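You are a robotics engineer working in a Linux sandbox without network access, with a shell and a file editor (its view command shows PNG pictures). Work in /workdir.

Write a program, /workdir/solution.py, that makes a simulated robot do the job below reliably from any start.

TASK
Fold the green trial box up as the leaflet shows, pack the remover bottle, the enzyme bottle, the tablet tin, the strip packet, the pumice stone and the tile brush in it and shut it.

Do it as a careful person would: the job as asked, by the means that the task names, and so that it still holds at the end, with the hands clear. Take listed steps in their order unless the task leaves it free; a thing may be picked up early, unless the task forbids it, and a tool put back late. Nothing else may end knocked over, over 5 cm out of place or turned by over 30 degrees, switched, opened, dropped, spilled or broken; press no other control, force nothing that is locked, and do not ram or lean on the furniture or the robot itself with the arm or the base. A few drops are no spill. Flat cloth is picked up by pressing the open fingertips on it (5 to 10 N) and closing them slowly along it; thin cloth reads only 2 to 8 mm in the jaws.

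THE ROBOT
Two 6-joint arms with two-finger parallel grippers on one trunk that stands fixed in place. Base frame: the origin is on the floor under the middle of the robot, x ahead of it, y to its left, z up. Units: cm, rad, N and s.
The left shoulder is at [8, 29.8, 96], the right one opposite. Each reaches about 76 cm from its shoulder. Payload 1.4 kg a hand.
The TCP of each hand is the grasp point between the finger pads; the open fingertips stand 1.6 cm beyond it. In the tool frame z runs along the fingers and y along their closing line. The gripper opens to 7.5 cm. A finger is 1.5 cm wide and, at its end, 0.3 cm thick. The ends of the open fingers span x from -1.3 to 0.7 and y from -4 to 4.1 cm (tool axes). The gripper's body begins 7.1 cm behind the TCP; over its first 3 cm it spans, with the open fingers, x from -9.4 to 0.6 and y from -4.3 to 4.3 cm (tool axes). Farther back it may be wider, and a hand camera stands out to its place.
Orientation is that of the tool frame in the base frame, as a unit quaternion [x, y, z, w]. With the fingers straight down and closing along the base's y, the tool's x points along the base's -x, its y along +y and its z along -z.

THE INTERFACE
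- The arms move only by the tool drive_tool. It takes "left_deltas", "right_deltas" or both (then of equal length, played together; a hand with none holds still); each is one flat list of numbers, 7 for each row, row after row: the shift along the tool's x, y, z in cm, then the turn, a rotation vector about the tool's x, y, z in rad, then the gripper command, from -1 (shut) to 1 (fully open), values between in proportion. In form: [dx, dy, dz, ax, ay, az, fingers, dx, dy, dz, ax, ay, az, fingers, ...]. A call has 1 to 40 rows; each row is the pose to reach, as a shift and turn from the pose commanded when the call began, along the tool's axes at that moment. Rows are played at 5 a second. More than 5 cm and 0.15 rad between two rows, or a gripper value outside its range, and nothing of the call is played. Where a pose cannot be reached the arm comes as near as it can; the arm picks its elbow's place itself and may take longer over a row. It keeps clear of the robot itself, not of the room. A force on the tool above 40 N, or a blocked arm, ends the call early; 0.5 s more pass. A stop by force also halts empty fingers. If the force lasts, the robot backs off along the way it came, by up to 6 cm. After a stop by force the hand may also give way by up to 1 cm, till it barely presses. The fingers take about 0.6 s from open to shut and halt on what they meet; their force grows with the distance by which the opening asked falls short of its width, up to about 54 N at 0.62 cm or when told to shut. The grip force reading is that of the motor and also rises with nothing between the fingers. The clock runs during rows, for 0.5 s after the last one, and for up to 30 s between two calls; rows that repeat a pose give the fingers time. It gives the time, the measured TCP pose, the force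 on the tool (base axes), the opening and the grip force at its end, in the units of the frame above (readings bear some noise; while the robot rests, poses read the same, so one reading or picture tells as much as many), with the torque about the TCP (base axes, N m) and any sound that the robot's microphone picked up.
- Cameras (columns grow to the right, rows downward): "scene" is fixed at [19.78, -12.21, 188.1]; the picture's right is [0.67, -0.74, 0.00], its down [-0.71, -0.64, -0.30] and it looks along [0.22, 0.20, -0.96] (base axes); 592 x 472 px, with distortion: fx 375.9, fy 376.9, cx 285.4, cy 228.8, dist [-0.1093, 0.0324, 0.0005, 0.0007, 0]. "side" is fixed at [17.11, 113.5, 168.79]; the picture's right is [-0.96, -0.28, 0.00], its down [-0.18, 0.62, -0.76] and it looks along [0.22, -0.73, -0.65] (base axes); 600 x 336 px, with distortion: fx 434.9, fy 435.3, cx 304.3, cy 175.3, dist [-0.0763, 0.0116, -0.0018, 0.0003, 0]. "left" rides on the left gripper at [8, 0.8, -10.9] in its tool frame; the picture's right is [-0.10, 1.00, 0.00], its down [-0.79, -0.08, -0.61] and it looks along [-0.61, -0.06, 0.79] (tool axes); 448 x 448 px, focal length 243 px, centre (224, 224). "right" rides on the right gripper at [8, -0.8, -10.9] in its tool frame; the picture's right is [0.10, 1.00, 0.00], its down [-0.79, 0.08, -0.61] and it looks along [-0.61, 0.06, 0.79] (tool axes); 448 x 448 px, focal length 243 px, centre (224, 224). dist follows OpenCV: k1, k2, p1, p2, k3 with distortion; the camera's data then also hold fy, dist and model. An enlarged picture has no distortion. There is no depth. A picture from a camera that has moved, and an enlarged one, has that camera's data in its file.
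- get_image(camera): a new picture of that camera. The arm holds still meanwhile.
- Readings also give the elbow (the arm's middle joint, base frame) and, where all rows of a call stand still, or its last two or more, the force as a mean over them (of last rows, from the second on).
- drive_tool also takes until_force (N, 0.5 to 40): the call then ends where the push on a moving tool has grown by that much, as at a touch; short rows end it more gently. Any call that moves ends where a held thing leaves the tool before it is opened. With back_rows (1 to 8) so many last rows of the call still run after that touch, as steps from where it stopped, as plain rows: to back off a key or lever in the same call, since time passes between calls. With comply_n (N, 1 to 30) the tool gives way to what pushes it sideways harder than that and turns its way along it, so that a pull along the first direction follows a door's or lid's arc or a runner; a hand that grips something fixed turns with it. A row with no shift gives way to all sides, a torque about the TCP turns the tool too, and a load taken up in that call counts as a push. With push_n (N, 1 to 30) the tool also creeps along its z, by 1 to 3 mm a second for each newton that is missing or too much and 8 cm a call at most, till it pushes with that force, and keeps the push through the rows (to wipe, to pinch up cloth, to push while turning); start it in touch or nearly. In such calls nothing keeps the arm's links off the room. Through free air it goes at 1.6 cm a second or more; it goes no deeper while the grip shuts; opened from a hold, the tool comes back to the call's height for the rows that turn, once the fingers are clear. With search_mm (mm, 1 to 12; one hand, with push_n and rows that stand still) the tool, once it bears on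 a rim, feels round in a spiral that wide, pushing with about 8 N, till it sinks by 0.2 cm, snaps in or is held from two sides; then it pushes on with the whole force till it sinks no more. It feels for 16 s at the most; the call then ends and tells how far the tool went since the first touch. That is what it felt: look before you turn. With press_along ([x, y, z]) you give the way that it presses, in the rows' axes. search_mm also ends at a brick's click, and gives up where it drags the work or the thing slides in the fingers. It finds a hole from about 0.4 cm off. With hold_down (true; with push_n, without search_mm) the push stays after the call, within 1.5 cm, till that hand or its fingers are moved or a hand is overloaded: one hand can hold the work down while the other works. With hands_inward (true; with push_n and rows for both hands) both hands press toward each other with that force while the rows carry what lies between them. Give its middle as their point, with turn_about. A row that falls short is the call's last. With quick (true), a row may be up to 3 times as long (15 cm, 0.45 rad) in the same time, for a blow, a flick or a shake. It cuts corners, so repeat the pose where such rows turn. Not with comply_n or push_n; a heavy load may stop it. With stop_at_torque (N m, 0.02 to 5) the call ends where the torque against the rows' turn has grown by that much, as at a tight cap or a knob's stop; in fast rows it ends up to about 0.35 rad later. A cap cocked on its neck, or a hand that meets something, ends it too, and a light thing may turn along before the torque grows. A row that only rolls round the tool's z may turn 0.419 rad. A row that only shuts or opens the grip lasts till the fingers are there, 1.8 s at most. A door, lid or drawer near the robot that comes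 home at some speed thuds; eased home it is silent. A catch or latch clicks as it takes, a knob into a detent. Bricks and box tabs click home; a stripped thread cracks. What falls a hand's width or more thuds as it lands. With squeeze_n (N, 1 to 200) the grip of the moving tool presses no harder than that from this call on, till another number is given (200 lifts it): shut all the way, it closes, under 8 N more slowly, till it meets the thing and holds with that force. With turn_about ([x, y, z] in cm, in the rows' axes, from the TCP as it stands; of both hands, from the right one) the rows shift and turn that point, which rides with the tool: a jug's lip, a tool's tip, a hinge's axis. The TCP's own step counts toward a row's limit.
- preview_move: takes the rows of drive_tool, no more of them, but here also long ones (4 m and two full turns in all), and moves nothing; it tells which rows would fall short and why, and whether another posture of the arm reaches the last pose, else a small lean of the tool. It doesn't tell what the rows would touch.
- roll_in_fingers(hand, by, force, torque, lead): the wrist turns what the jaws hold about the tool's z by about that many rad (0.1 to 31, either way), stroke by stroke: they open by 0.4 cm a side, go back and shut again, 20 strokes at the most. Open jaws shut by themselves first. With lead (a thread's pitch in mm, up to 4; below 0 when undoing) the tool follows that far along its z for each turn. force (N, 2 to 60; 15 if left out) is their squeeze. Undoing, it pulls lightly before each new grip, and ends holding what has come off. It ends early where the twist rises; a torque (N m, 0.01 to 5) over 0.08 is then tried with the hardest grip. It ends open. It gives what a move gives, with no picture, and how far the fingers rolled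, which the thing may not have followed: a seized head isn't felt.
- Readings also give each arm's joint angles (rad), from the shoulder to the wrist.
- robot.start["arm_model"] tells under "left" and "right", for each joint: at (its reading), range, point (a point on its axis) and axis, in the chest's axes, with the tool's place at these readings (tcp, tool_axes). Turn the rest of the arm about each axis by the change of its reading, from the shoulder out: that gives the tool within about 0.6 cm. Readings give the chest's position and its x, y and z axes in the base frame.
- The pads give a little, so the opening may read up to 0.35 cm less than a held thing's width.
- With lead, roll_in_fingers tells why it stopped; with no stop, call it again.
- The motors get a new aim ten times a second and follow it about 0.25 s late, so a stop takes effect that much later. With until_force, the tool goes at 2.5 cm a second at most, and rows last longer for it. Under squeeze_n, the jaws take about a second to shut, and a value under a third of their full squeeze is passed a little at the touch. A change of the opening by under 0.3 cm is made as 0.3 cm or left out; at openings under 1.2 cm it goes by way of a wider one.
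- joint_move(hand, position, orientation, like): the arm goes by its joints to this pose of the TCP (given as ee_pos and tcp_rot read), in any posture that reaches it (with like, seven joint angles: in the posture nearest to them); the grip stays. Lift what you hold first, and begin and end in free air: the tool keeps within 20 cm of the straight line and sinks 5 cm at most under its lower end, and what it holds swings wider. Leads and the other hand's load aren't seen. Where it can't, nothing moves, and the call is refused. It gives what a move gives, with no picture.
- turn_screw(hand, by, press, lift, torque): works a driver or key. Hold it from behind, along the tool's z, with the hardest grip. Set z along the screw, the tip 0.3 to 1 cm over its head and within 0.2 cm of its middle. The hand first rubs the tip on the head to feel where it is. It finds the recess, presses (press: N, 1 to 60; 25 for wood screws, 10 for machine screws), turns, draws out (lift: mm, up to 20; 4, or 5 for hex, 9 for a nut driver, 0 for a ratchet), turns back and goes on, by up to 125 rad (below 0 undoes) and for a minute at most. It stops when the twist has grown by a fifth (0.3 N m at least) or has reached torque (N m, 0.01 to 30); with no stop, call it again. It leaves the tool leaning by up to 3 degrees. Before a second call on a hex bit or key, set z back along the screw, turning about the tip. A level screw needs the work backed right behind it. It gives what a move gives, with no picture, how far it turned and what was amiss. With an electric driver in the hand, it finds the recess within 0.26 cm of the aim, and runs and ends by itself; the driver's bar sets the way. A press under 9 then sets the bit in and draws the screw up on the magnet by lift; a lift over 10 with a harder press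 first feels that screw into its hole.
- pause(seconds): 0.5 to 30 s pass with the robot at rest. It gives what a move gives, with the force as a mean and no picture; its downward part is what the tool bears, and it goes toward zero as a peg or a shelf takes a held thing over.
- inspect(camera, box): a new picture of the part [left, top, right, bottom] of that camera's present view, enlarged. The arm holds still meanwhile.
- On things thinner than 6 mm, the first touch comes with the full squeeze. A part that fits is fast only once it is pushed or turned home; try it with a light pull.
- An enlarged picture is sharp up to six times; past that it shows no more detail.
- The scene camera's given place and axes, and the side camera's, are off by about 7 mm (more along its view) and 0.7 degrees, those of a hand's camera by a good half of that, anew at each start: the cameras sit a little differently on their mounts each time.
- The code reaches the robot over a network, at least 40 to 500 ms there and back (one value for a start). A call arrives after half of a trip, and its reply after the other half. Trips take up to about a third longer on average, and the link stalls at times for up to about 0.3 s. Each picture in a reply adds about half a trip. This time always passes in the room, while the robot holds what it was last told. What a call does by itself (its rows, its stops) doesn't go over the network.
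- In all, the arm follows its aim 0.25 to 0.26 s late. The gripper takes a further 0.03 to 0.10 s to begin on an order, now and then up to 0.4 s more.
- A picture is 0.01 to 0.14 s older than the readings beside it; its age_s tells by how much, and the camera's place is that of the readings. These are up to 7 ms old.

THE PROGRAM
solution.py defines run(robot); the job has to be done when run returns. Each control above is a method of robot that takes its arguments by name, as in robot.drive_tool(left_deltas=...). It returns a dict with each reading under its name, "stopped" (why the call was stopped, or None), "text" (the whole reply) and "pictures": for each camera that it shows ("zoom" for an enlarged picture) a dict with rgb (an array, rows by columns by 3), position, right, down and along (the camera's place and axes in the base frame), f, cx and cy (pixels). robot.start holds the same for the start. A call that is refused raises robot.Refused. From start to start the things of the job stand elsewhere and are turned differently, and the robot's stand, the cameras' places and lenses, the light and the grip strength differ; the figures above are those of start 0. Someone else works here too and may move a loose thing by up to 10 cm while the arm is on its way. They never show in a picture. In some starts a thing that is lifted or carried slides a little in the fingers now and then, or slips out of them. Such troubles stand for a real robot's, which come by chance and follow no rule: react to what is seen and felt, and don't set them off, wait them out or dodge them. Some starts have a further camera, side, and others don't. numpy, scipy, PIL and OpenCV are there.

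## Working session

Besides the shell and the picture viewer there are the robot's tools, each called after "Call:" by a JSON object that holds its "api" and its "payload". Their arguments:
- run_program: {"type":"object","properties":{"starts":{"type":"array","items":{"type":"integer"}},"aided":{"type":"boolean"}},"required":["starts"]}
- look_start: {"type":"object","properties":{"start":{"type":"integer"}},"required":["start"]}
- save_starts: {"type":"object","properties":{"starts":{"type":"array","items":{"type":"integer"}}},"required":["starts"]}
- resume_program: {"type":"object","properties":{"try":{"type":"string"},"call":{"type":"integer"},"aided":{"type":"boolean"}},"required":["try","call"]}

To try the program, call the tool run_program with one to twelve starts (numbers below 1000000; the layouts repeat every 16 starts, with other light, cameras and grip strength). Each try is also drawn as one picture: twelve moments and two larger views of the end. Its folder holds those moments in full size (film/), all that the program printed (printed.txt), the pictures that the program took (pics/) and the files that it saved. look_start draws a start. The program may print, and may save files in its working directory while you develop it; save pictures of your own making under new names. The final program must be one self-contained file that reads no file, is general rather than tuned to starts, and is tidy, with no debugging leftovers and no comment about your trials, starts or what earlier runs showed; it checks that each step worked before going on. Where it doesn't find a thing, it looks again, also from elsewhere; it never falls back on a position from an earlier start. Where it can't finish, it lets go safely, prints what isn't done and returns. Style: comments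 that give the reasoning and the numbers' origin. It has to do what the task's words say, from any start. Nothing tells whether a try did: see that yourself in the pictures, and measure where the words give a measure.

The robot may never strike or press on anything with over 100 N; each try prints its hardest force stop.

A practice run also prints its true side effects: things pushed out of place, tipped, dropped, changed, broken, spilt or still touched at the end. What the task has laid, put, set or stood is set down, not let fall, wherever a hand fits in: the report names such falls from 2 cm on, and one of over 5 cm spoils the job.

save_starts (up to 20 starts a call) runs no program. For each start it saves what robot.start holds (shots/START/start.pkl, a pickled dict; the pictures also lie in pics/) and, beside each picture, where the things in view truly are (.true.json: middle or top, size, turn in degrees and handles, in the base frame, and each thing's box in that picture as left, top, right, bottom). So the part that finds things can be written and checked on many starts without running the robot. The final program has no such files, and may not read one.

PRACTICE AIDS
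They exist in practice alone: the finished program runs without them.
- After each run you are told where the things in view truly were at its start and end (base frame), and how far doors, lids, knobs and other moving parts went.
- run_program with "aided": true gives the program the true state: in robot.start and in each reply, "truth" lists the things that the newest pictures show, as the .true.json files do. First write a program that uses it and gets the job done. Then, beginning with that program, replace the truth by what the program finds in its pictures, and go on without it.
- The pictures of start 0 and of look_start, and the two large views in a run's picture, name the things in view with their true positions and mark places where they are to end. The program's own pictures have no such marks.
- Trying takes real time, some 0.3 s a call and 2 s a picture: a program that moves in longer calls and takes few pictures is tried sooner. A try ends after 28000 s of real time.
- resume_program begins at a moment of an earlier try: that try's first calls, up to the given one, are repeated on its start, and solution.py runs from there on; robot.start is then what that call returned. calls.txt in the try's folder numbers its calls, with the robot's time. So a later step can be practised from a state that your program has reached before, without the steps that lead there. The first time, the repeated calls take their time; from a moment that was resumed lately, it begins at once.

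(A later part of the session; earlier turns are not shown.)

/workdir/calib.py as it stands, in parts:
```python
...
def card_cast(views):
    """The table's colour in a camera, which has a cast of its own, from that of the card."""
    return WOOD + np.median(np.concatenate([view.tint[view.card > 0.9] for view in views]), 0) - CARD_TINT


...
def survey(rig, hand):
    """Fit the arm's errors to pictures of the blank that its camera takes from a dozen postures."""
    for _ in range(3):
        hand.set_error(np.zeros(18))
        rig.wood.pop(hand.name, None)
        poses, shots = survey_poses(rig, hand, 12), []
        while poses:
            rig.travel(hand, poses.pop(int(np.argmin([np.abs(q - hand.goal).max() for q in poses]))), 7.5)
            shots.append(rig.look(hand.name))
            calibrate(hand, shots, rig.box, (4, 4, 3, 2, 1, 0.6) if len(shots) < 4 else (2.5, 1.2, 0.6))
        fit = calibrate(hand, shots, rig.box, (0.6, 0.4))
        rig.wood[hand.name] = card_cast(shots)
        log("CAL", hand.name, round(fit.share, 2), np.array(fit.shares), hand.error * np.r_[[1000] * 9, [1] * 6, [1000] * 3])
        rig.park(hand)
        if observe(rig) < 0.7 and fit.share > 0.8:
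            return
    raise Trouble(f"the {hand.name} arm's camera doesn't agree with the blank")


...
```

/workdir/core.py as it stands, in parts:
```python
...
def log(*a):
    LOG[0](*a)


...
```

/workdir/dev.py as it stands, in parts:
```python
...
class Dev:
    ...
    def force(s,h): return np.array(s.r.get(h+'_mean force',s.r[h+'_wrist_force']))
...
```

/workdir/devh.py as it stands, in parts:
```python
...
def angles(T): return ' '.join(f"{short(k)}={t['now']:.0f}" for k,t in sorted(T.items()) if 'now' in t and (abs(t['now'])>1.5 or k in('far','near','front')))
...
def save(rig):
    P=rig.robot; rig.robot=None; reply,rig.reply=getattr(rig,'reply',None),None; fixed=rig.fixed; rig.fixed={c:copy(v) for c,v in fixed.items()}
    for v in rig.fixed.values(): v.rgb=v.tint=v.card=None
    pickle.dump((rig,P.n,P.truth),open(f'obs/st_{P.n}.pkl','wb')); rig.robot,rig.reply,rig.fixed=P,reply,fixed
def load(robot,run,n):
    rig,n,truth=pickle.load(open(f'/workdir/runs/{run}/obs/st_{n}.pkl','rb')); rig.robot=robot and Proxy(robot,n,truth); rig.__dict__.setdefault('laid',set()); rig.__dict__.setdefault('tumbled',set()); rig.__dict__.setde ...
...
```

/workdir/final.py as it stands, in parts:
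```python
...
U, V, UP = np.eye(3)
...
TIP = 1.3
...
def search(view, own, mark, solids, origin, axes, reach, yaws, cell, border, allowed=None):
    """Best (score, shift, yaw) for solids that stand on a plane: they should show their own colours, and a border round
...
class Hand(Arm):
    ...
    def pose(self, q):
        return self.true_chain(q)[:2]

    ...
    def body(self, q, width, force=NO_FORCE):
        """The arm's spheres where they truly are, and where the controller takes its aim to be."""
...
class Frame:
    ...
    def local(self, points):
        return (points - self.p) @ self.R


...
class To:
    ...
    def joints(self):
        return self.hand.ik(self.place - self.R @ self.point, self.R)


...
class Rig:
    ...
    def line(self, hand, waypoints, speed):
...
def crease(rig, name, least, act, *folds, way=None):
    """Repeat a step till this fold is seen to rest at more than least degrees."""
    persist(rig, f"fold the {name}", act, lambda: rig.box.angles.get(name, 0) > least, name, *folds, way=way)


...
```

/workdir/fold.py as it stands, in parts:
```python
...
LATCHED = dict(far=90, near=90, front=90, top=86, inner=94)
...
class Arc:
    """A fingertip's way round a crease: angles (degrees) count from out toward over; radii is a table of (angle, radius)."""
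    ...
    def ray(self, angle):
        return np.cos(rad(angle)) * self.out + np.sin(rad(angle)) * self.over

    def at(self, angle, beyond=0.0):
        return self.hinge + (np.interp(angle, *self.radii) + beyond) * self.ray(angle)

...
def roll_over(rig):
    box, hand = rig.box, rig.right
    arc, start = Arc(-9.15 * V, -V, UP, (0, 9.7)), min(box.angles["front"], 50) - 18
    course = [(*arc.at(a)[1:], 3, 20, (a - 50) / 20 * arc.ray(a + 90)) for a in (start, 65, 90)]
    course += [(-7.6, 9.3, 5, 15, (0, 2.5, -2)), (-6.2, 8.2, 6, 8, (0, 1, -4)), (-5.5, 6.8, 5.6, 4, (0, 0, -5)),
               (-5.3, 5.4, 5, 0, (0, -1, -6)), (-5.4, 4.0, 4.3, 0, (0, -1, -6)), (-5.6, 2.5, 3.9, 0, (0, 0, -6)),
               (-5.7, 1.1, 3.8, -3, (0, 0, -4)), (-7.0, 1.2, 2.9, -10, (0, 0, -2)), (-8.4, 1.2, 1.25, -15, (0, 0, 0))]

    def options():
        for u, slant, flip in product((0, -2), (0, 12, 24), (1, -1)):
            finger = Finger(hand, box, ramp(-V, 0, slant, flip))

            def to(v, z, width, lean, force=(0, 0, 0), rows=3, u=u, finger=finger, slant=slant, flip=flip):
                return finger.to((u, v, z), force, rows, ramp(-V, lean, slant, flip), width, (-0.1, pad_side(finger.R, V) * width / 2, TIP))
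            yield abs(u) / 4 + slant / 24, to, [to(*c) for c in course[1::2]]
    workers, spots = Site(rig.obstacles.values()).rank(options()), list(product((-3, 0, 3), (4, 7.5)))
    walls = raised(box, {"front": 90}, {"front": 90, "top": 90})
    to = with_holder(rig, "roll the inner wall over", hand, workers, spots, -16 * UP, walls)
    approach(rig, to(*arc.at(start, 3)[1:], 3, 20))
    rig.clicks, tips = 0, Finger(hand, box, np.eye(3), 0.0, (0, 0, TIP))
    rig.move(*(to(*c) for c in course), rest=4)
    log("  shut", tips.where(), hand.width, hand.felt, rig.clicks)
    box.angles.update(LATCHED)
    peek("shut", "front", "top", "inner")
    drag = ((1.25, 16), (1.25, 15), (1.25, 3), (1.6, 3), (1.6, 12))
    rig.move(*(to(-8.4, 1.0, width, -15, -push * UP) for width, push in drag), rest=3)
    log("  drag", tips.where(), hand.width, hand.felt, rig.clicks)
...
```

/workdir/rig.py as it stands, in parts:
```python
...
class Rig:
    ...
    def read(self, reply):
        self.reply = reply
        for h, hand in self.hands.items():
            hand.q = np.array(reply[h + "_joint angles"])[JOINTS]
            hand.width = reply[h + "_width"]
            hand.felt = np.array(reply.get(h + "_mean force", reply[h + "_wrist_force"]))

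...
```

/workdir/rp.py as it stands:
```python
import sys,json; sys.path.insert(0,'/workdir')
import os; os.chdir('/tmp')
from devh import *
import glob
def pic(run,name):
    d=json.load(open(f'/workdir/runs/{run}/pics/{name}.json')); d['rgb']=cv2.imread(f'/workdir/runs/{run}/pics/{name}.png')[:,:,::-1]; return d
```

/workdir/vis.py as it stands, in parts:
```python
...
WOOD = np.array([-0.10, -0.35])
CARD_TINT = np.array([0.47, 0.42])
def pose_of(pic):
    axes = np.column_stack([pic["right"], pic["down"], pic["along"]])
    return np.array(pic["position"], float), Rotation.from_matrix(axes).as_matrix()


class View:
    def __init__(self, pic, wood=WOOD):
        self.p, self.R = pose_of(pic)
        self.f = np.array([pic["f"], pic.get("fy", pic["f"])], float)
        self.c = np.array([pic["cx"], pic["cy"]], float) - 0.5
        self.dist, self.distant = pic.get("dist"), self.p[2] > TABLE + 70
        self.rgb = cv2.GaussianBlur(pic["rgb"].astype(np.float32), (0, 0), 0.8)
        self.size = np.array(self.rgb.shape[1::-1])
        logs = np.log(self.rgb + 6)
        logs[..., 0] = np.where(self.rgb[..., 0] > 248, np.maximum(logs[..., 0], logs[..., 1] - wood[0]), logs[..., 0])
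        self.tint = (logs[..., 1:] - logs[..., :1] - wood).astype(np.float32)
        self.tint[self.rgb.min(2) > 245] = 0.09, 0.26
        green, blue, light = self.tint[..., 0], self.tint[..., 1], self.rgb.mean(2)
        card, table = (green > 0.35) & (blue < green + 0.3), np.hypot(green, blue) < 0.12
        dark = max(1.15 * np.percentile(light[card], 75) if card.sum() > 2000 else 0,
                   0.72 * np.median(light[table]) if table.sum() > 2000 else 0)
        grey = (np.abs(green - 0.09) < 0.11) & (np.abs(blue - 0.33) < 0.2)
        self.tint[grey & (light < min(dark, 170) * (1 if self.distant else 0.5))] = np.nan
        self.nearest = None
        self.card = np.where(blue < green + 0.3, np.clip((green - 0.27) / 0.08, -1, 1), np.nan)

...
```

```bash
cd /workdir && mkdir -p bak074 && cp core.py vis.py rig.py calib.py things.py fold.py lid.py pack.py job.py comments.txt bak074/ && python - <<'E'
from ed import *
def rep(f,a,b):
    s=open(f).read(); assert s.count(a)==1,(f,a,s.count(a)); open(f,'w').write(s.replace(a,b))
rep('vis.py','        self.p, self.R = pose_of(pic)\n','        (self.p, self.R), self.wood = pose_of(pic), wood\n')
rep('calib.py','''    return WOOD + np.median(np.concatenate([view.tint[view.card > 0.9] for view in views]), 0) - CARD_TINT
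''','''    tints, card = np.concatenate([view.tint[view.card > -2] for view in views]), CARD_TINT
    for _ in range(4):
        greens = tints[tints[:, 0] > card[0] - 0.13]
        card = np.median(greens, 0) if len(greens) else card - 0.05
    return views[0].wood + card - CARD_TINT
''')
rep('calib.py','        rig.wood.pop(hand.name, None)\n','')
E
cat > /tmp/t3.py <<'E'
from rp import *
for run,cam in (('074_start162','right'),('074_start162','left'),('074_start172','right'),('074_start174','right'),('074_start160','left')):
    names=[os.path.basename(f)[:-4] for f in sorted(glob.glob(f'/workdir/runs/{run}/pics/*_{cam}.png'))][1:13]
    vs=[View(pic(run,n)) for n in names]
    old=WOOD + np.median(np.concatenate([view.tint[view.card > 0.9] for view in vs]), 0) - CARD_TINT
    w=card_cast(vs); v2=[View(pic(run,n),w) for n in names]
    print(run,cam,'old',old-WOOD,'new',w-WOOD,'again',card_cast(v2)-WOOD,[round(float(np.mean([np.mean(v.card>0.5) for v in x])),3) for x in (vs,v2)])
    if cam=='right' and run.endswith('162'):
        cv2.imwrite('/tmp/c.png',np.vstack([np.hstack([np.nan_to_num(v.card*127+128,nan=128) for v in x[:12:3]]) for x in (vs,v2)]).astype(np.uint8))
E
PYTHONPATH=/workdir python /tmp/t3.py
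python - <<'E'
from PIL import Image, ImageDraw
import glob
P='/workdir/runs/074_start172/pics/'
fs=[P+n+'.png' for n in '261_right 271_right 274_right 284_right 288_right 298_right 312_right 365_right'.split()]
out=Image.new('RGB',(4*500,2*500+400))
for i,f in enumerate(fs):
    im=Image.open(f).crop((128,0,448,320)).resize((500,500),Image.LANCZOS); ImageDraw.Draw(im).text((4,4),f[-13:],fill='yellow'); out.paste(im,(i%4*500,i//4*500))
for i,n in enumerate('260_zoom 273_zoom 287_zoom 364_zoom'.split()):
    im=Image.open(P+n+'.png'); w,h=im.size; out.paste(im.crop((w-330,90,w,354)).resize((500,400),Image.LANCZOS),(i*500,1000))
out.save('/tmp/a.png')
E
grep -n "LATCHED" *.py | grep -v "final\|solution"; grep -n "def nudge_side" -A22 fold.py; sed -n '/^def _panels/,/^PANELS/p' vis.py
```

```text
fold.py:4:LATCHED = dict(far=90, near=90, front=90, top=86, inner=94)
fold.py:386:    box.angles.update(LATCHED)
job.py:127:    rig.box.angles.update(LATCHED)
305:def nudge_side(rig, s):
306-    """Folding its ears leaves a side leaning out, where the crease's friction keeps it: push it upright till the ears meet the floor."""
307-    box, out, hand = rig.box, s * U, rig.right
308-
309-    def options():
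310-        for v, lean, slant, flip in product((-6, -3, 0, 3, 6), (5, -8, -20), (0, 15, 30), (1, -1)):
311-            R = ramp(out, lean, slant, flip)
312-            finger = Finger(hand, box, R, 5.0, (0, 2.5 * pad_side(R, out), TIP))
313-            place = (10.3 + 0.03 * max(-lean, 0)) * out + v * V + 3.4 * UP
314-            path = [finger.to(place + 2.8 * out + 4 * UP), finger.to(place + 2.8 * out), finger.to(place, -3 * out)]
315-            yield slant / 30 + abs(lean - 5) / 20, (finger, place), path
316-    workers = Site(rig.obstacles.values(), [raised(box)]).rank(options())
317-    finger, place = with_holder(rig, f"right the {SIDES[s]} side", hand, workers, [(0, 4)], -16 * UP, raised(box))
318-    approach(rig, finger.to(place + 2.8 * out + 4 * UP))
319-    rig.move(finger.to(place + 2.8 * out), finger.to(place, -3 * out, 5), rest=4)
320-    log("  nudged", finger.where() - place)
321-    peek("nudged", SIDES[s])
322-    rig.move(finger.to(place + 2.5 * out, rows=4), finger.to(place + 2.5 * out + 4 * UP))
323-    box.angles[SIDES[s]] = 88
324-
325-
326-def raise_front(rig):
327-    """Pry the blank's front end off the table, slide a pad under it as a ramp, and lift it upright."""
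def _panels():
    P = {"base": (None, (0, -9.25), (1, 0), symmetric([(10.15, -9.15), (10.15, 9.15)])),
         "front": ("base", (0, -9.15), (-1, 0), symmetric([(10.2, -14.4), (10.2, -9.15)])),
         "top": ("front", (0, -14.48), (-1, 0), symmetric([(9.72, -15.17), (9.75, -14.4)])),
         "inner": ("top", (0, -15.17), (-1, 0), symmetric([(3.7, -20.29), (3.95, -20.59), (7.1, -20.59), (7.35, -20.29), (9.42, -20.29), (9.72, -15.17)])),
         "back": ("base", (0, 9.15), (1, 0), symmetric([(10.1, 9.15), (10.1, 14.4)])),
         "lid": ("back", (0, 14.45), (1, 0), symmetric([(9.68, 14.4), (9.68, 31.72)])),
         "flap": ("lid", (0, 31.74), (1, 0), symmetric([(9.08, 31.72), (7.89, 36.12)]))}
    side = [(10.15, -8.75), (15.3, -8.75), (15.3, 8.75), (10.15, 8.75)]
    ear = [(10.45, 8.75), (15.1, 8.75), (15.1, 12.75), (14.13, 14.65), (10.45, 14.65)]
    wing = [(9.68, 15.1), (10.5, 15.28), (11.38, 15.83), (12.3, 16.83), (13.18, 18.15), (14.06, 20.0),
            (14.06, 29.26), (9.68, 31.06)]
    for name, s in (("far", 1), ("near", -1)):
        flip = (lambda points: points) if s > 0 else mirrored
        P[name] = ("base", (s * 10.15, 0), (0, -s), flip(side))
        P[name + " back ear"] = (name, (0, 8.8), (1, 0), flip(ear))
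        P[name + " front ear"] = (name, (0, -8.8), (-1, 0), flip([(u, -v) for u, v in ear[::-1]]))
        P[name + " wing"] = ("lid", (s * 9.69, 0), (0, -s), flip(wing))
    return P


PANELS = _panels()
Traceback (most recent call last):
  File "/tmp/t3.py", line 1, in <module>
    from rp import *
  File "/workdir/rp.py", line 3, in <module>
    from devh import *
  File "/workdir/devh.py", line 2, in <module>
    import numpy as np, pickle, sys, cv2, time, traceback, os
ModuleNotFoundError: No module named 'cv2'
```

View /tmp/a.png

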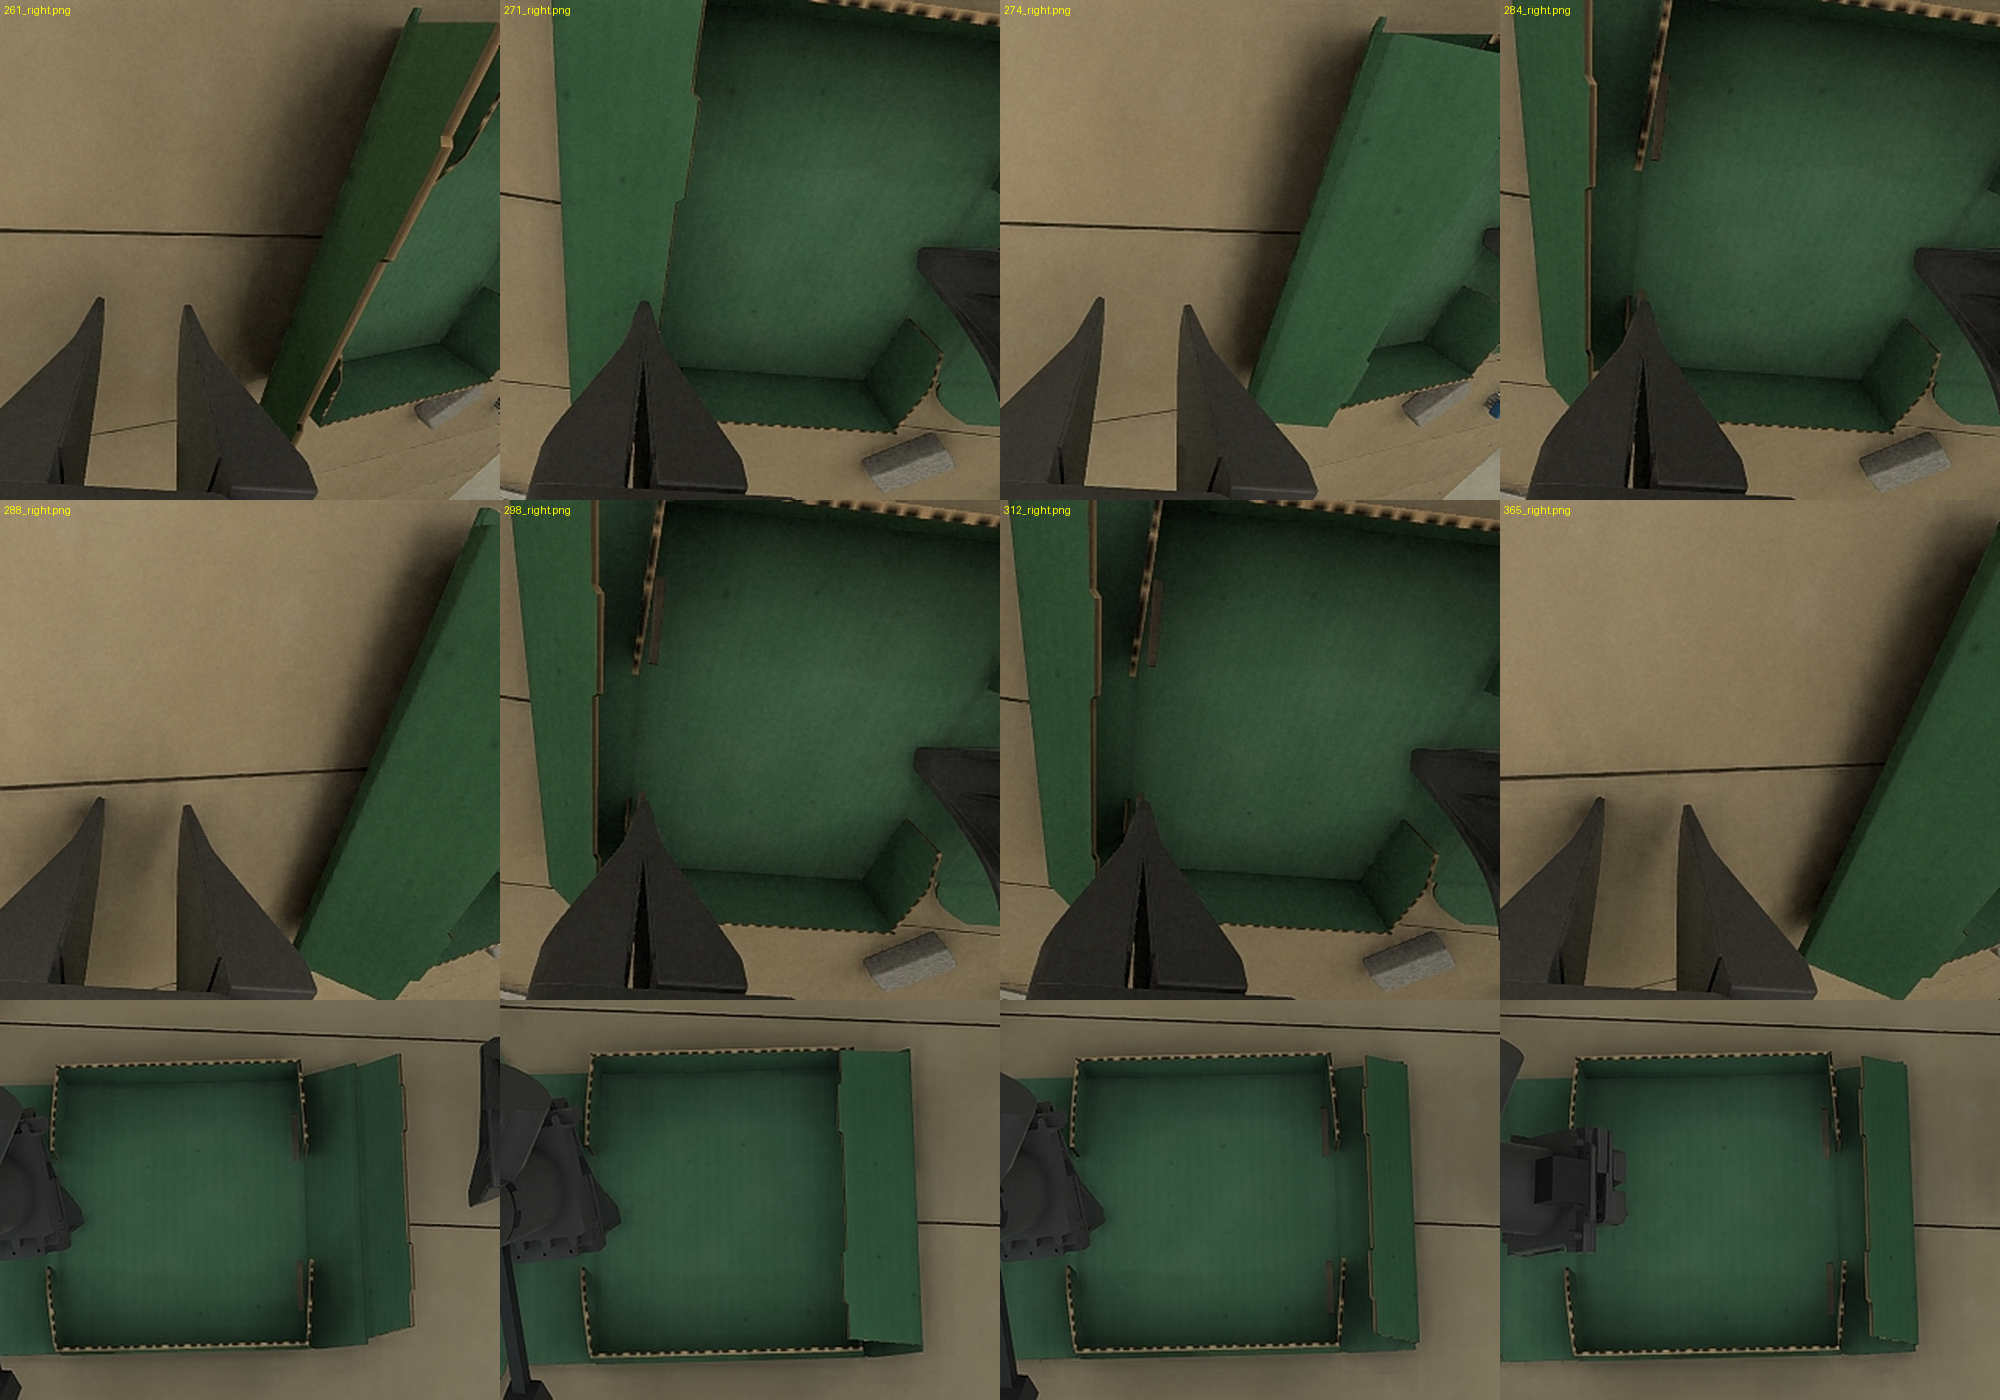

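View /tmp/c.png

```text
The path /tmp/c.png does not exist. Please provide a valid path.
```

```bash
cd /workdir && python - <<'E'
def rep(f,a,b):
    s=open(f).read(); assert s.count(a)==1,(f,a,s.count(a)); open(f,'w').write(s.replace(a,b))
rep('fold.py','''    arc, start = Arc(-9.15 * V, -V, UP, (0, 9.7)), min(box.angles["front"], 50) - 18
    course = [(*arc.at(a)[1:], 3, 20, (a - 50) / 20 * arc.ray(a + 90)) for a in (start, 65, 90)]
    course += [(-7.6, 9.3, 5, 15, (0, 2.5, -2)), (-6.2, 8.2, 6, 8, (0, 1, -4)), (-5.5, 6.8, 5.6, 4, (0, 0, -5)),
               (-5.3, 5.4, 5, 0, (0, -1, -6)), (-5.4, 4.0, 4.3, 0, (0, -1, -6)), (-5.6, 2.5, 3.9, 0, (0, 0, -6)),
               (-5.7, 1.1, 3.8, -3, (0, 0, -4)), (-7.0, 1.2, 2.9, -10, (0, 0, -2)), (-8.4, 1.2, 1.25, -15, (0, 0, 0))]
''','''    if box.angles.get("top", 0) < 60:
        radius, start, jaws = 9.7, min(box.angles["front"], 50) - 18, (3, 20)
        over = [(-7.6, 9.3, 5, 15, (0, 2.5, -2)), (-6.2, 8.2, 6, 8, (0, 1, -4)), (-5.5, 6.8, 5.6, 4, (0, 0, -5)),
                (-5.3, 5.4, 5, 0, (0, -1, -6))]
    else:
        radius, start, jaws = 6.5, 28, (4, 25)
        over = [(-7.5, 6.3, 4.3, 25, (0, 1, -1)), (-6.6, 5.9, 4.1, 22, (0, 0, -3)), (-5.8, 5.1, 4.3, 12, (0, 0, -6))]
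    arc = Arc(-9.15 * V, -V, UP, (0, radius))
    course = [(*arc.at(a)[1:], *jaws, (a - 50) / 20 * arc.ray(a + 90)) for a in (start, 65, 90)] + over
    course += [(-5.4, 4.0, 4.3, 0, (0, -1, -6)), (-5.6, 2.5, 3.9, 0, (0, 0, -6)), (-5.7, 1.1, 3.8, -3, (0, 0, -4)),
               (-7.0, 1.2, 2.9, -10, (0, 0, -2)), (-8.4, 1.2, 1.25, -15, (0, 0, 0))]
''')
rep('fold.py','to(*arc.at(start, 3)[1:], 3, 20))','to(*arc.at(start, 3)[1:], *jaws))')
rep('comments.txt','''>course = [(*arc.at(a)
The inner fingertip's way: v, z, opening, lean and force. It follows the panel as that turns about the wall's top,
5.3 cm high at v = -9.15; the double wall is 0.85 cm thick.
''','''>radius, start, jaws = 9.7
The inner fingertip's way: v, z, opening, lean and force. It follows the panel as that turns about the front crease, and
then about the wall's top, 5.3 cm high at v = -9.15; the double wall is 0.85 cm thick.
>radius, start, jaws = 6.5
A wall that has sprung out again stays bent, with its end only 7 to 9 cm from the front crease. So the way is lower, and
the leaning jaws straddle the bend: the outer finger pushes the wall up as the inner one comes over its top.
''')
rep('comments.txt','''=find_room
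''','''>greens = tints[
A red cast puts much of the card below the usual limit, so the limit follows the card's median down.
=find_room
''')
rep('comments.txt','''That brings the fingertips to within about 2 mm. The fit is worthless if the blank was moved meanwhile, so that is checked.
''','''That brings the fingertips to within about 2 mm. The fit is worthless if the blank was moved meanwhile, so that is checked.
Each round also tells the camera's colour cast, so one that is spoilt by a strong cast is followed by a sound one.
''')
E
(sed -i '1i import sys; sys.path.insert(0,"/workdir")' /tmp/t3.py; timeout 100 python /tmp/t3.py > /tmp/t3.txt 2>&1 &) 
cat > /tmp/t4.py <<'E'
import sys; sys.path.insert(0,"/workdir")
from rp import *
import fold,re
for run in ('073_start156','073_start150','073_start153'):
    L=open(f'/workdir/runs/{run}/log.txt').read()
    n=int(re.search(r'STEP roll the inner wall over @(\d+)',L)[1])
    for top in (None,86):
        rig=load(None,run,n)
        if top: rig.box.angles.update(LATCHED,front=60)
        rows=[]
        class Stop(Exception): pass
        def wh(rig,what,hand,workers,spots,*a):
            print(run,top,rig.box.angles.get('top'),[(round(w.score,1),round(w.margin,1)) for w in workers[:3]]); return workers[0].result
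        fold.with_holder=wh
        def ap(rig,w,*a): w.hand.goal=w.joints()
        fold.approach=ap
        def mv(*ws,**k):
            r=rig.line(ws[0].hand,ws,8)
            print('   rows',len(r),'slack',round(min(ws[0].hand.body(q,w,f).slack for q,w,f in r),1))
            for w in ws[:7]:
                if top and run.endswith('156'):
                    p,R=w.hand.pose(w.joints()); print('    ',[np.round(rig.box.local(p+R@[0,s*w.width/2,TIP])[1:],1).tolist() for s in (1,-1)])
            raise Stop
        rig.move=mv
        try: fold.roll_over(rig)
        except Stop: pass
E
timeout 100 python /tmp/t4.py; sleep 3; cat /tmp/t3.txt; python build.py
```

```text
073_start156 None 11 [(0.0, np.float64(5.2)), (-0.5, np.float64(5.0)), (-0.5, np.float64(5.2))]
   rows 38 slack 10.7
073_start156 86 86 [(0.0, np.float64(5.9)), (-0.5, np.float64(5.7)), (-0.5, np.float64(5.9))]
   rows 33 slack 10.7
     [[-14.9, 3.1], [-18.5, 1.4]]
     [[-11.9, 5.9], [-15.5, 4.2]]
     [[-9.1, 6.5], [-12.8, 4.8]]
     [[-7.5, 6.3], [-11.4, 4.5]]
     [[-6.6, 5.9], [-10.4, 4.4]]
     [[-5.8, 5.1], [-10.0, 4.2]]
     [[-5.4, 4.0], [-9.7, 4.0]]
073_start150 None 11 [(0.0, np.float64(5.2)), (-0.5, np.float64(5.0)), (-0.5, np.float64(5.2))]
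   rows 37 slack 10.2
073_start150 86 86 [(0.0, np.float64(5.9)), (-0.5, np.float64(5.7)), (-0.5, np.float64(5.9))]
   rows 33 slack 10.2
073_start153 None 11 [(0.0, np.float64(5.2)), (-0.5, np.float64(5.0)), (-0.5, np.float64(5.2))]
   rows 37 slack 9.2
073_start153 86 86 [(0.0, np.float64(5.9)), (-0.5, np.float64(5.7)), (-0.5, np.float64(5.9))]
   rows 33 slack 9.2
lines 2776 stuck 0 twice set() unused []
```

View /tmp/c.png

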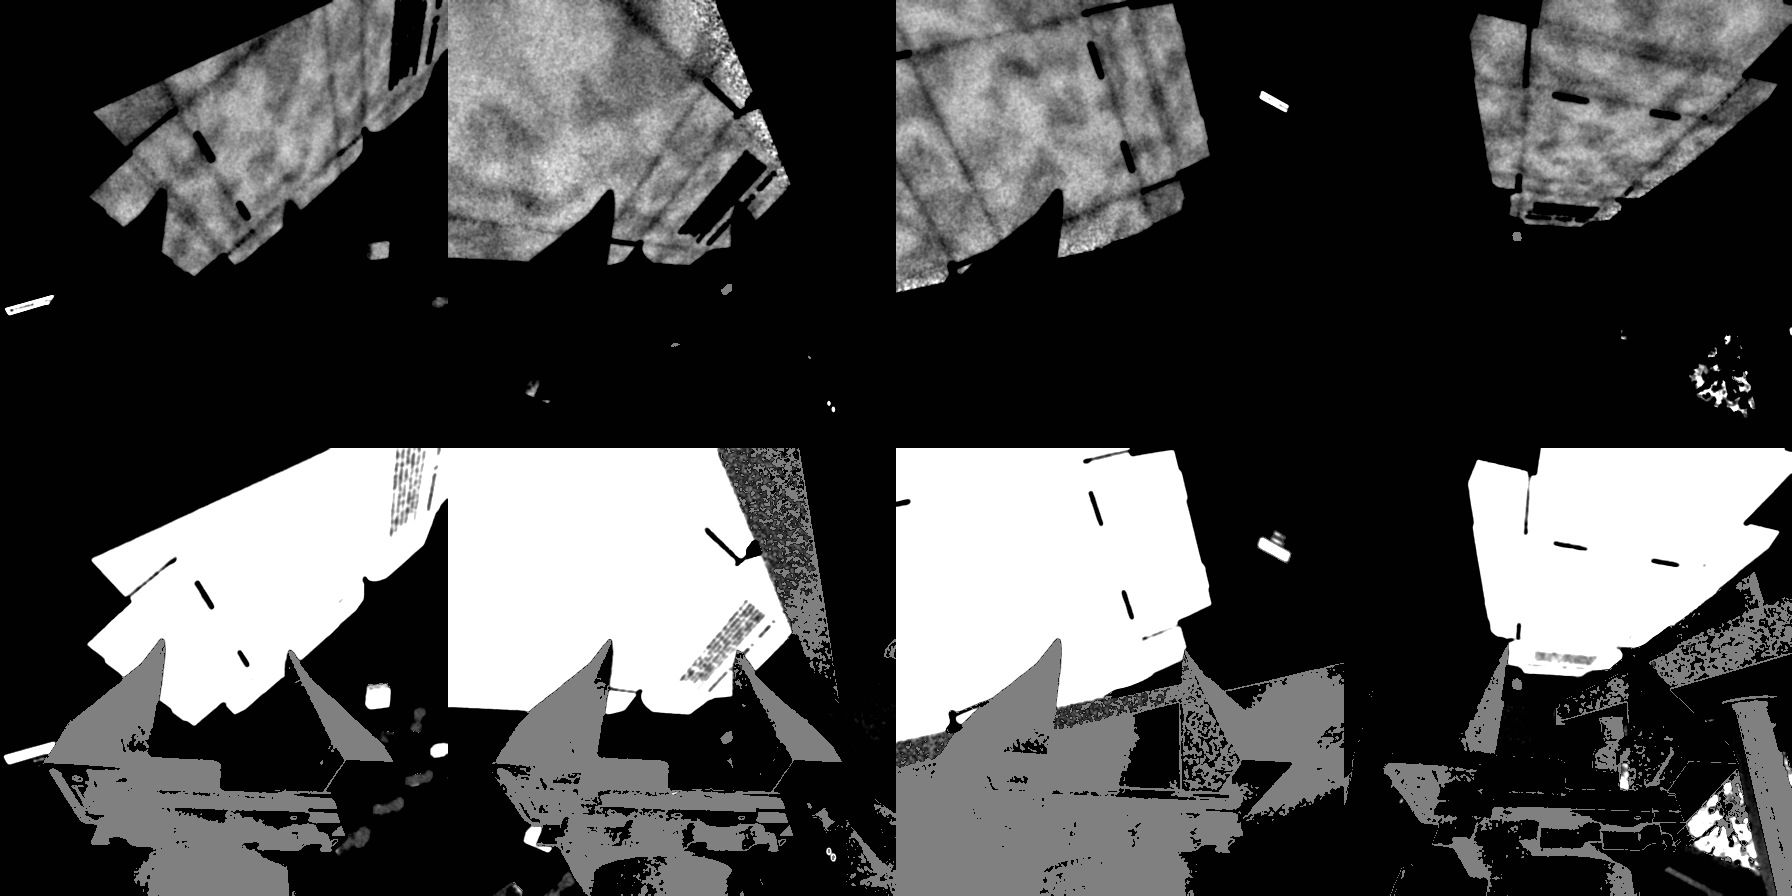

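```bash
cd /workdir; cat /tmp/t3.txt; python build.py && python -c "import final" && grep -n "[^.]log(\|peek(" final.py; wc -l final.py; diff final.py final_074.py
```

```text
074_start162 right old [-0.06 -0.15] new [-0.2  -0.29] again [-0.2  -0.29] [0.008, 0.304]
074_start162 left old [-0.02 -0.04] new [-0.02 -0.04] again [-0.02 -0.04] [0.388, 0.391]
074_start172 right old [-0.01 -0.04] new [-0.02 -0.04] again [-0.02 -0.04] [0.357, 0.358]
074_start174 right old [ 0.01 -0.02] new [ 0.01 -0.02] again [ 0.01 -0.02] [0.331, 0.33]
074_start160 left old [-0.01 -0.  ] new [-0.01 -0.  ] again [-0.01 -0.  ] [0.365, 0.367]
lines 2776 stuck 0 twice set() unused []
233:# Colours are compared as tints: log(green / red) and log(blue / red), less those of the table. That takes out
2776 final.py
250c250
<         (self.p, self.R), self.wood = pose_of(pic), wood
---
>         self.p, self.R = pose_of(pic)
1235,1240c1235
<     tints, card = np.concatenate([view.tint[view.card > -2] for view in views]), CARD_TINT
<     for _ in range(4):
<         # A red cast puts much of the card below the usual limit, so the limit follows the card's median down.
<         greens = tints[tints[:, 0] > card[0] - 0.13]
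<         card = np.median(greens, 0) if len(greens) else card - 0.05
<     return views[0].wood + card - CARD_TINT
---
>     return WOOD + np.median(np.concatenate([view.tint[view.card > 0.9] for view in views]), 0) - CARD_TINT
1306,1307c1301
<     checked. Each round also tells the camera's colour cast, so one that is spoilt by a strong cast is followed by a
<     sound one.
---
>     checked.
1310a1305
>         rig.wood.pop(hand.name, None)
1927,1942c1922,1928
<     if box.angles.get("top", 0) < 60:
<         # The inner fingertip's way: v, z, opening, lean and force. It follows the panel as that turns about the front
<         # crease, and then about the wall's top, 5.3 cm high at v = -9.15; the double wall is 0.85 cm thick.
<         radius, start, jaws = 9.7, min(box.angles["front"], 50) - 18, (3, 20)
<         over = [(-7.6, 9.3, 5, 15, (0, 2.5, -2)), (-6.2, 8.2, 6, 8, (0, 1, -4)), (-5.5, 6.8, 5.6, 4, (0, 0, -5)),
<                 (-5.3, 5.4, 5, 0, (0, -1, -6))]
<     else:
<         # A wall that has sprung out again stays bent, with its end only 7 to 9 cm from the front crease. So the way is
<         # lower, and the leaning jaws straddle the bend: the outer finger pushes the wall up as the inner one comes over
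<         # its top.
<         radius, start, jaws = 6.5, 28, (4, 25)
<         over = [(-7.5, 6.3, 4.3, 25, (0, 1, -1)), (-6.6, 5.9, 4.1, 22, (0, 0, -3)), (-5.8, 5.1, 4.3, 12, (0, 0, -6))]
<     arc = Arc(-9.15 * V, -V, UP, (0, radius))
<     course = [(*arc.at(a)[1:], *jaws, (a - 50) / 20 * arc.ray(a + 90)) for a in (start, 65, 90)] + over
<     course += [(-5.4, 4.0, 4.3, 0, (0, -1, -6)), (-5.6, 2.5, 3.9, 0, (0, 0, -6)), (-5.7, 1.1, 3.8, -3, (0, 0, -4)),
<                (-7.0, 1.2, 2.9, -10, (0, 0, -2)), (-8.4, 1.2, 1.25, -15, (0, 0, 0))]
---
>     arc, start = Arc(-9.15 * V, -V, UP, (0, 9.7)), min(box.angles["front"], 50) - 18
>     # The inner fingertip's way: v, z, opening, lean and force. It follows the panel as that turns about the wall's top,
>     # 5.3 cm high at v = -9.15; the double wall is 0.85 cm thick.
>     course = [(*arc.at(a)[1:], 3, 20, (a - 50) / 20 * arc.ray(a + 90)) for a in (start, 65, 90)]
>     course += [(-7.6, 9.3, 5, 15, (0, 2.5, -2)), (-6.2, 8.2, 6, 8, (0, 1, -4)), (-5.5, 6.8, 5.6, 4, (0, 0, -5)),
>                (-5.3, 5.4, 5, 0, (0, -1, -6)), (-5.4, 4.0, 4.3, 0, (0, -1, -6)), (-5.6, 2.5, 3.9, 0, (0, 0, -6)),
>                (-5.7, 1.1, 3.8, -3, (0, 0, -4)), (-7.0, 1.2, 2.9, -10, (0, 0, -2)), (-8.4, 1.2, 1.25, -15, (0, 0, 0))]
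1955c1941
<     approach(rig, to(*arc.at(start, 3)[1:], *jaws))
---
>     approach(rig, to(*arc.at(start, 3)[1:], 3, 20))
```

```bash
cd /workdir; sed -n 228,275p final.py; sed -n 1228,1245p final.py; sed -n 1298,1345p final.py; sed -n 1915,2010p final.py
```

```text
    """Points of the flat blank, each on its panel (by number), in the box frame."""
    turns, shifts = (np.array(part)[panel] for part in zip(*poses.values()))
    return np.einsum("nij,nj->ni", turns, flat) + shifts


# Colours are compared as tints: log(green / red) and log(blue / red), less those of the table. That takes out
# brightness and shade. WOOD is the table's own pair in a camera without a cast, and CARD_TINT is the green card's tint.
WOOD = np.array([-0.10, -0.35])
CARD_TINT = np.array([0.47, 0.42])


def pose_of(pic):
    axes = np.column_stack([pic["right"], pic["down"], pic["along"]])
    return np.array(pic["position"], float), Rotation.from_matrix(axes).as_matrix()


class View:
    """A picture with its camera. tint holds each pixel's tint and card whether it is green card (1) or not (-1); both
    are nan where the picture can't tell.
    """

    def __init__(self, pic, wood=WOOD):
        (self.p, self.R), self.wood = pose_of(pic), wood
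        self.f = np.array([pic["f"], pic.get("fy", pic["f"])], float)
        self.c = np.array([pic["cx"], pic["cy"]], float) - 0.5
        self.dist, self.distant = pic.get("dist"), self.p[2] > TABLE + 70
        self.rgb = cv2.GaussianBlur(pic["rgb"].astype(np.float32), (0, 0), 0.8)
        self.size = np.array(self.rgb.shape[1::-1])
        logs = np.log(self.rgb + 6)
        # Where red is clipped it is at least as strong as on the table; where all is clipped, take it for white.
        logs[..., 0] = np.where(self.rgb[..., 0] > 248, np.maximum(logs[..., 0], logs[..., 1] - wood[0]), logs[..., 0])
        self.tint = (logs[..., 1:] - logs[..., :1] - wood).astype(np.float32)
        self.tint[self.rgb.min(2) > 245] = 0.09, 0.26
        green, blue, light = self.tint[..., 0], self.tint[..., 1], self.rgb.mean(2)
        card, table = (green > 0.35) & (blue < green + 0.3), np.hypot(green, blue) < 0.12
        # The robot's dark grey parts tell nothing of what lies behind them. The hand cameras look into deeper shade, so
        # their limit is lower.
        dark = max(1.15 * np.percentile(light[card], 75) if card.sum() > 2000 else 0,
                   0.72 * np.median(light[table]) if table.sum() > 2000 else 0)
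        grey = (np.abs(green - 0.09) < 0.11) & (np.abs(blue - 0.33) < 0.2)
        self.tint[grey & (light < min(dark, 170) * (1 if self.distant else 0.5))] = np.nan
        self.nearest = None
        # The limit, 0.27, lies between the green tints of table (0) and card (0.47). What is bluer than that is the
        # brush.
        self.card = np.where(blue < green + 0.3, np.clip((green - 0.27) / 0.08, -1, 1), np.nan)

    def lens(self, C):
        """Pixels of points given in the camera's frame."""
    share = np.cumsum((wood | (green > 0.35)).mean(1))
    rows = np.arange(16, 72)
    return score, leaflet, x[rows[np.argmax(share[rows + 6] - 2 * share[rows] + share[rows - 6])], 0]


def card_cast(views):
    """The table's colour in a camera, which has a cast of its own, from that of the card."""
    tints, card = np.concatenate([view.tint[view.card > -2] for view in views]), CARD_TINT
    for _ in range(4):
        # A red cast puts much of the card below the usual limit, so the limit follows the card's median down.
        greens = tints[tints[:, 0] > card[0] - 0.13]
        card = np.median(greens, 0) if len(greens) else card - 0.05
    return views[0].wood + card - CARD_TINT


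def find_blank(rig):
    """Find the flat blank, and correct the fixed cameras' places so that they agree on it."""
    box = Box(42, 0, 0)
    hand.set_error(fit.x)
    return fit


def survey(rig, hand):
    """Fit the arm's errors to pictures of the blank that its camera takes from a dozen postures.

    That brings the fingertips to within about 2 mm. The fit is worthless if the blank was moved meanwhile, so that is
    checked. Each round also tells the camera's colour cast, so one that is spoilt by a strong cast is followed by a
    sound one.
    """
    for _ in range(3):
        hand.set_error(np.zeros(18))
        poses, shots = survey_poses(rig, hand, 12), []
        while poses:
            rig.travel(hand, poses.pop(int(np.argmin([np.abs(q - hand.goal).max() for q in poses]))), 7.5)
            shots.append(rig.look(hand.name))
            calibrate(hand, shots, rig.box, (4, 4, 3, 2, 1, 0.6) if len(shots) < 4 else (2.5, 1.2, 0.6))
        fit = calibrate(hand, shots, rig.box, (0.6, 0.4))
        rig.wood[hand.name] = card_cast(shots)
        rig.park(hand)
        if observe(rig) < 0.7 and fit.share > 0.8:
            return
    raise Trouble(f"the {hand.name} arm's camera doesn't agree with the blank")


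def get_bearings(rig):
    rig.swing({hand: [np.r_[hand.goal[0], PARK[1:]], PARK] for hand in rig.hands.values()}, 7.5)
    find_blank(rig)
    rooms = [find_room(rig.look(camera), rig.box) for camera in rig.fixed]
    rig.obstacles["leaflet"] = max(rooms, key=lambda room: room[0])[1]
    # The edge is taken 1 cm farther in than it is seen, so that no fingertip is set on its very brink.
    rig.edge = rooms[list(rig.fixed).index("scene")][2] + 1


# ----------------------------------------------------------------------------------------------------------------------
# Finding the things
# ----------------------------------------------------------------------------------------------------------------------

# The tints of what there is to see, read from pictures: cut is the card's brown edge, pale stands for white and grey,
# and lilac is purple under glare.
TINTS = dict(wood=(0, 0), shade=(-0.04, -0.22), cut=(-0.12, -0.45), card=CARD_TINT, pale=(0.09, 0.28),
             green=(0.85, 0.66), yellow=(-0.16, -1.2), orange=(-0.28, -0.8), red=(-0.85, -0.5), rust=(-0.27, -0.15),
             purple=(-0.42, 0.36), lilac=(-0.14, 0.27), blue=(0.75, 1.3))


def brick(u0, u1, width, z0, z1):
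    return np.array(list(product((u0, u1), (-width / 2, width / 2), (z0, z1))))
    # Held at 87 degrees, the front springs back to about half of that, and the pry leaves the next crease a little
    # bent.
    box.angles.update(front=46, top=11)


def roll_over(rig):
    """Roll the inner wall over the ears till its tabs drop into the floor's slots.

    One finger pushes the panel over the top and down inside while the other comes to back the front wall. They end in a
    grip that leans by 15 degrees: an upright one would squeeze the wall's top together and lift the tabs off the floor.
    """
    box, hand = rig.box, rig.right
    if box.angles.get("top", 0) < 60:
        # The inner fingertip's way: v, z, opening, lean and force. It follows the panel as that turns about the front
        # crease, and then about the wall's top, 5.3 cm high at v = -9.15; the double wall is 0.85 cm thick.
        radius, start, jaws = 9.7, min(box.angles["front"], 50) - 18, (3, 20)
        over = [(-7.6, 9.3, 5, 15, (0, 2.5, -2)), (-6.2, 8.2, 6, 8, (0, 1, -4)), (-5.5, 6.8, 5.6, 4, (0, 0, -5)),
                (-5.3, 5.4, 5, 0, (0, -1, -6))]
    else:
        # A wall that has sprung out again stays bent, with its end only 7 to 9 cm from the front crease. So the way is
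        # lower, and the leaning jaws straddle the bend: the outer finger pushes the wall up as the inner one comes over
        # its top.
        radius, start, jaws = 6.5, 28, (4, 25)
        over = [(-7.5, 6.3, 4.3, 25, (0, 1, -1)), (-6.6, 5.9, 4.1, 22, (0, 0, -3)), (-5.8, 5.1, 4.3, 12, (0, 0, -6))]
    arc = Arc(-9.15 * V, -V, UP, (0, radius))
    course = [(*arc.at(a)[1:], *jaws, (a - 50) / 20 * arc.ray(a + 90)) for a in (start, 65, 90)] + over
    course += [(-5.4, 4.0, 4.3, 0, (0, -1, -6)), (-5.6, 2.5, 3.9, 0, (0, 0, -6)), (-5.7, 1.1, 3.8, -3, (0, 0, -4)),
               (-7.0, 1.2, 2.9, -10, (0, 0, -2)), (-8.4, 1.2, 1.25, -15, (0, 0, 0))]

    def options():
        for u, slant, flip in product((0, -2), (0, 12, 24), (1, -1)):
            finger = Finger(hand, box, ramp(-V, 0, slant, flip))

            def to(v, z, width, lean, force=(0, 0, 0), rows=3, u=u, finger=finger, slant=slant, flip=flip):
                return finger.to((u, v, z), force, rows, ramp(-V, lean, slant, flip), width,
                                 (-0.1, pad_side(finger.R, V) * width / 2, TIP))
            yield abs(u) / 4 + slant / 24, to, [to(*c) for c in course[1::2]]
    workers, spots = Site(rig.obstacles.values()).rank(options()), list(product((-3, 0, 3), (4, 7.5)))
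    walls = raised(box, {"front": 90}, {"front": 90, "top": 90})
    to = with_holder(rig, "roll the inner wall over", hand, workers, spots, -16 * UP, walls)
    approach(rig, to(*arc.at(start, 3)[1:], *jaws))
    rig.clicks, tips = 0, Finger(hand, box, np.eye(3), 0.0, (0, 0, TIP))
    rig.move(*(to(*c) for c in course), rest=4)
    box.angles.update(LATCHED)
    # Drag the inner wall down (opening and push), so that the tabs pass the slots' lips. The jaws are eased only with
    # the load off, or the hand would spring down onto the floor.
    drag = ((1.25, 16), (1.25, 15), (1.25, 3), (1.6, 3), (1.6, 12))
    rig.move(*(to(-8.4, 1.0, width, -15, -push * UP) for width, push in drag), rest=3)
    rig.move(to(-8.3, 1.0, 1.95, -15, -5 * UP), to(-8.0, 1.2, 2.8, -12), rest=3)
    rig.move(to(-7.4, 1.4, 2.8, 0), to(-7.4, 7.2, 2.8, 0), to(-8.55, 7.2, 0, 0), to(-8.55, 6.0, 0, 0))
    # Press the wall's top, at v = -8.55, with shut fingers; the aim is mirrored about it to make up for the miss seen
    # above it.
    v = -17.1 - tips.where()[1]
    rig.move(to(v, 5.6, 0, 0, -16 * UP, 5), rest=4)
    rig.move(to(v, 5.6, 0, 0), to(v, 9, 0, 0))


# ----------------------------------------------------------------------------------------------------------------------
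# Folding the back and the lid, and shutting it
# ----------------------------------------------------------------------------------------------------------------------

# The latched front wall is stiff enough to serve as a handle; a grip of 35 N, low down, leaves the latch alone.
WALL_GRIP = np.array([0, -8.8, 2.2])
# A fingertip that presses the lid and stays higher than this (cm) above the shut lid's level has not got it home.
LID_PLAY = 0.25


def front_grips(hand, box):
    """Ways to take the box by its double front wall: (cost, finger, place)."""
    for u, slant, flip in product((0, -4, 4), (0, 15, 30, -15), (1, -1)):
        finger = Finger(hand, box, ramp(-V, 0, slant, flip), 0.0, (0, 0, TIP))
        finger.spot = WALL_GRIP + u * U
        yield abs(u) / 8 + abs(slant) / 40, finger, finger.spot


def moved(finger, box, force=(0, 0, 0), rows=1):
    """The waypoint that puts the box there, for a finger that grips its front wall."""
    turned, shift = panel_poses(box.angles)["base"]
    there = Finger(finger.hand, box, turned @ finger.R, 0.0, finger.point)
    return there.to(turned @ finger.spot + shift - CARD / 2 * UP, force, rows)


def take_wall(rig, finger, place):
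    """Grip the front wall; the opening tells that both its layers are between the pads."""
    rig.park(finger.hand.other)
    approach(rig, finger.to(place + 7 * UP, width=4.5))
    rig.move(finger.to(place, width=4.5), finger.to(place, rows=5), rest=4, squeeze_n=35)
    rig.holder, finger.spot = finger, place
    if not 0.6 < finger.hand.width < 1.3:
        raise Trouble("the fingers missed the front wall")
    follow_grip(rig)


def follow_grip(rig):
    """The box goes where the hand that grips its wall goes."""
    finger = rig.holder
```

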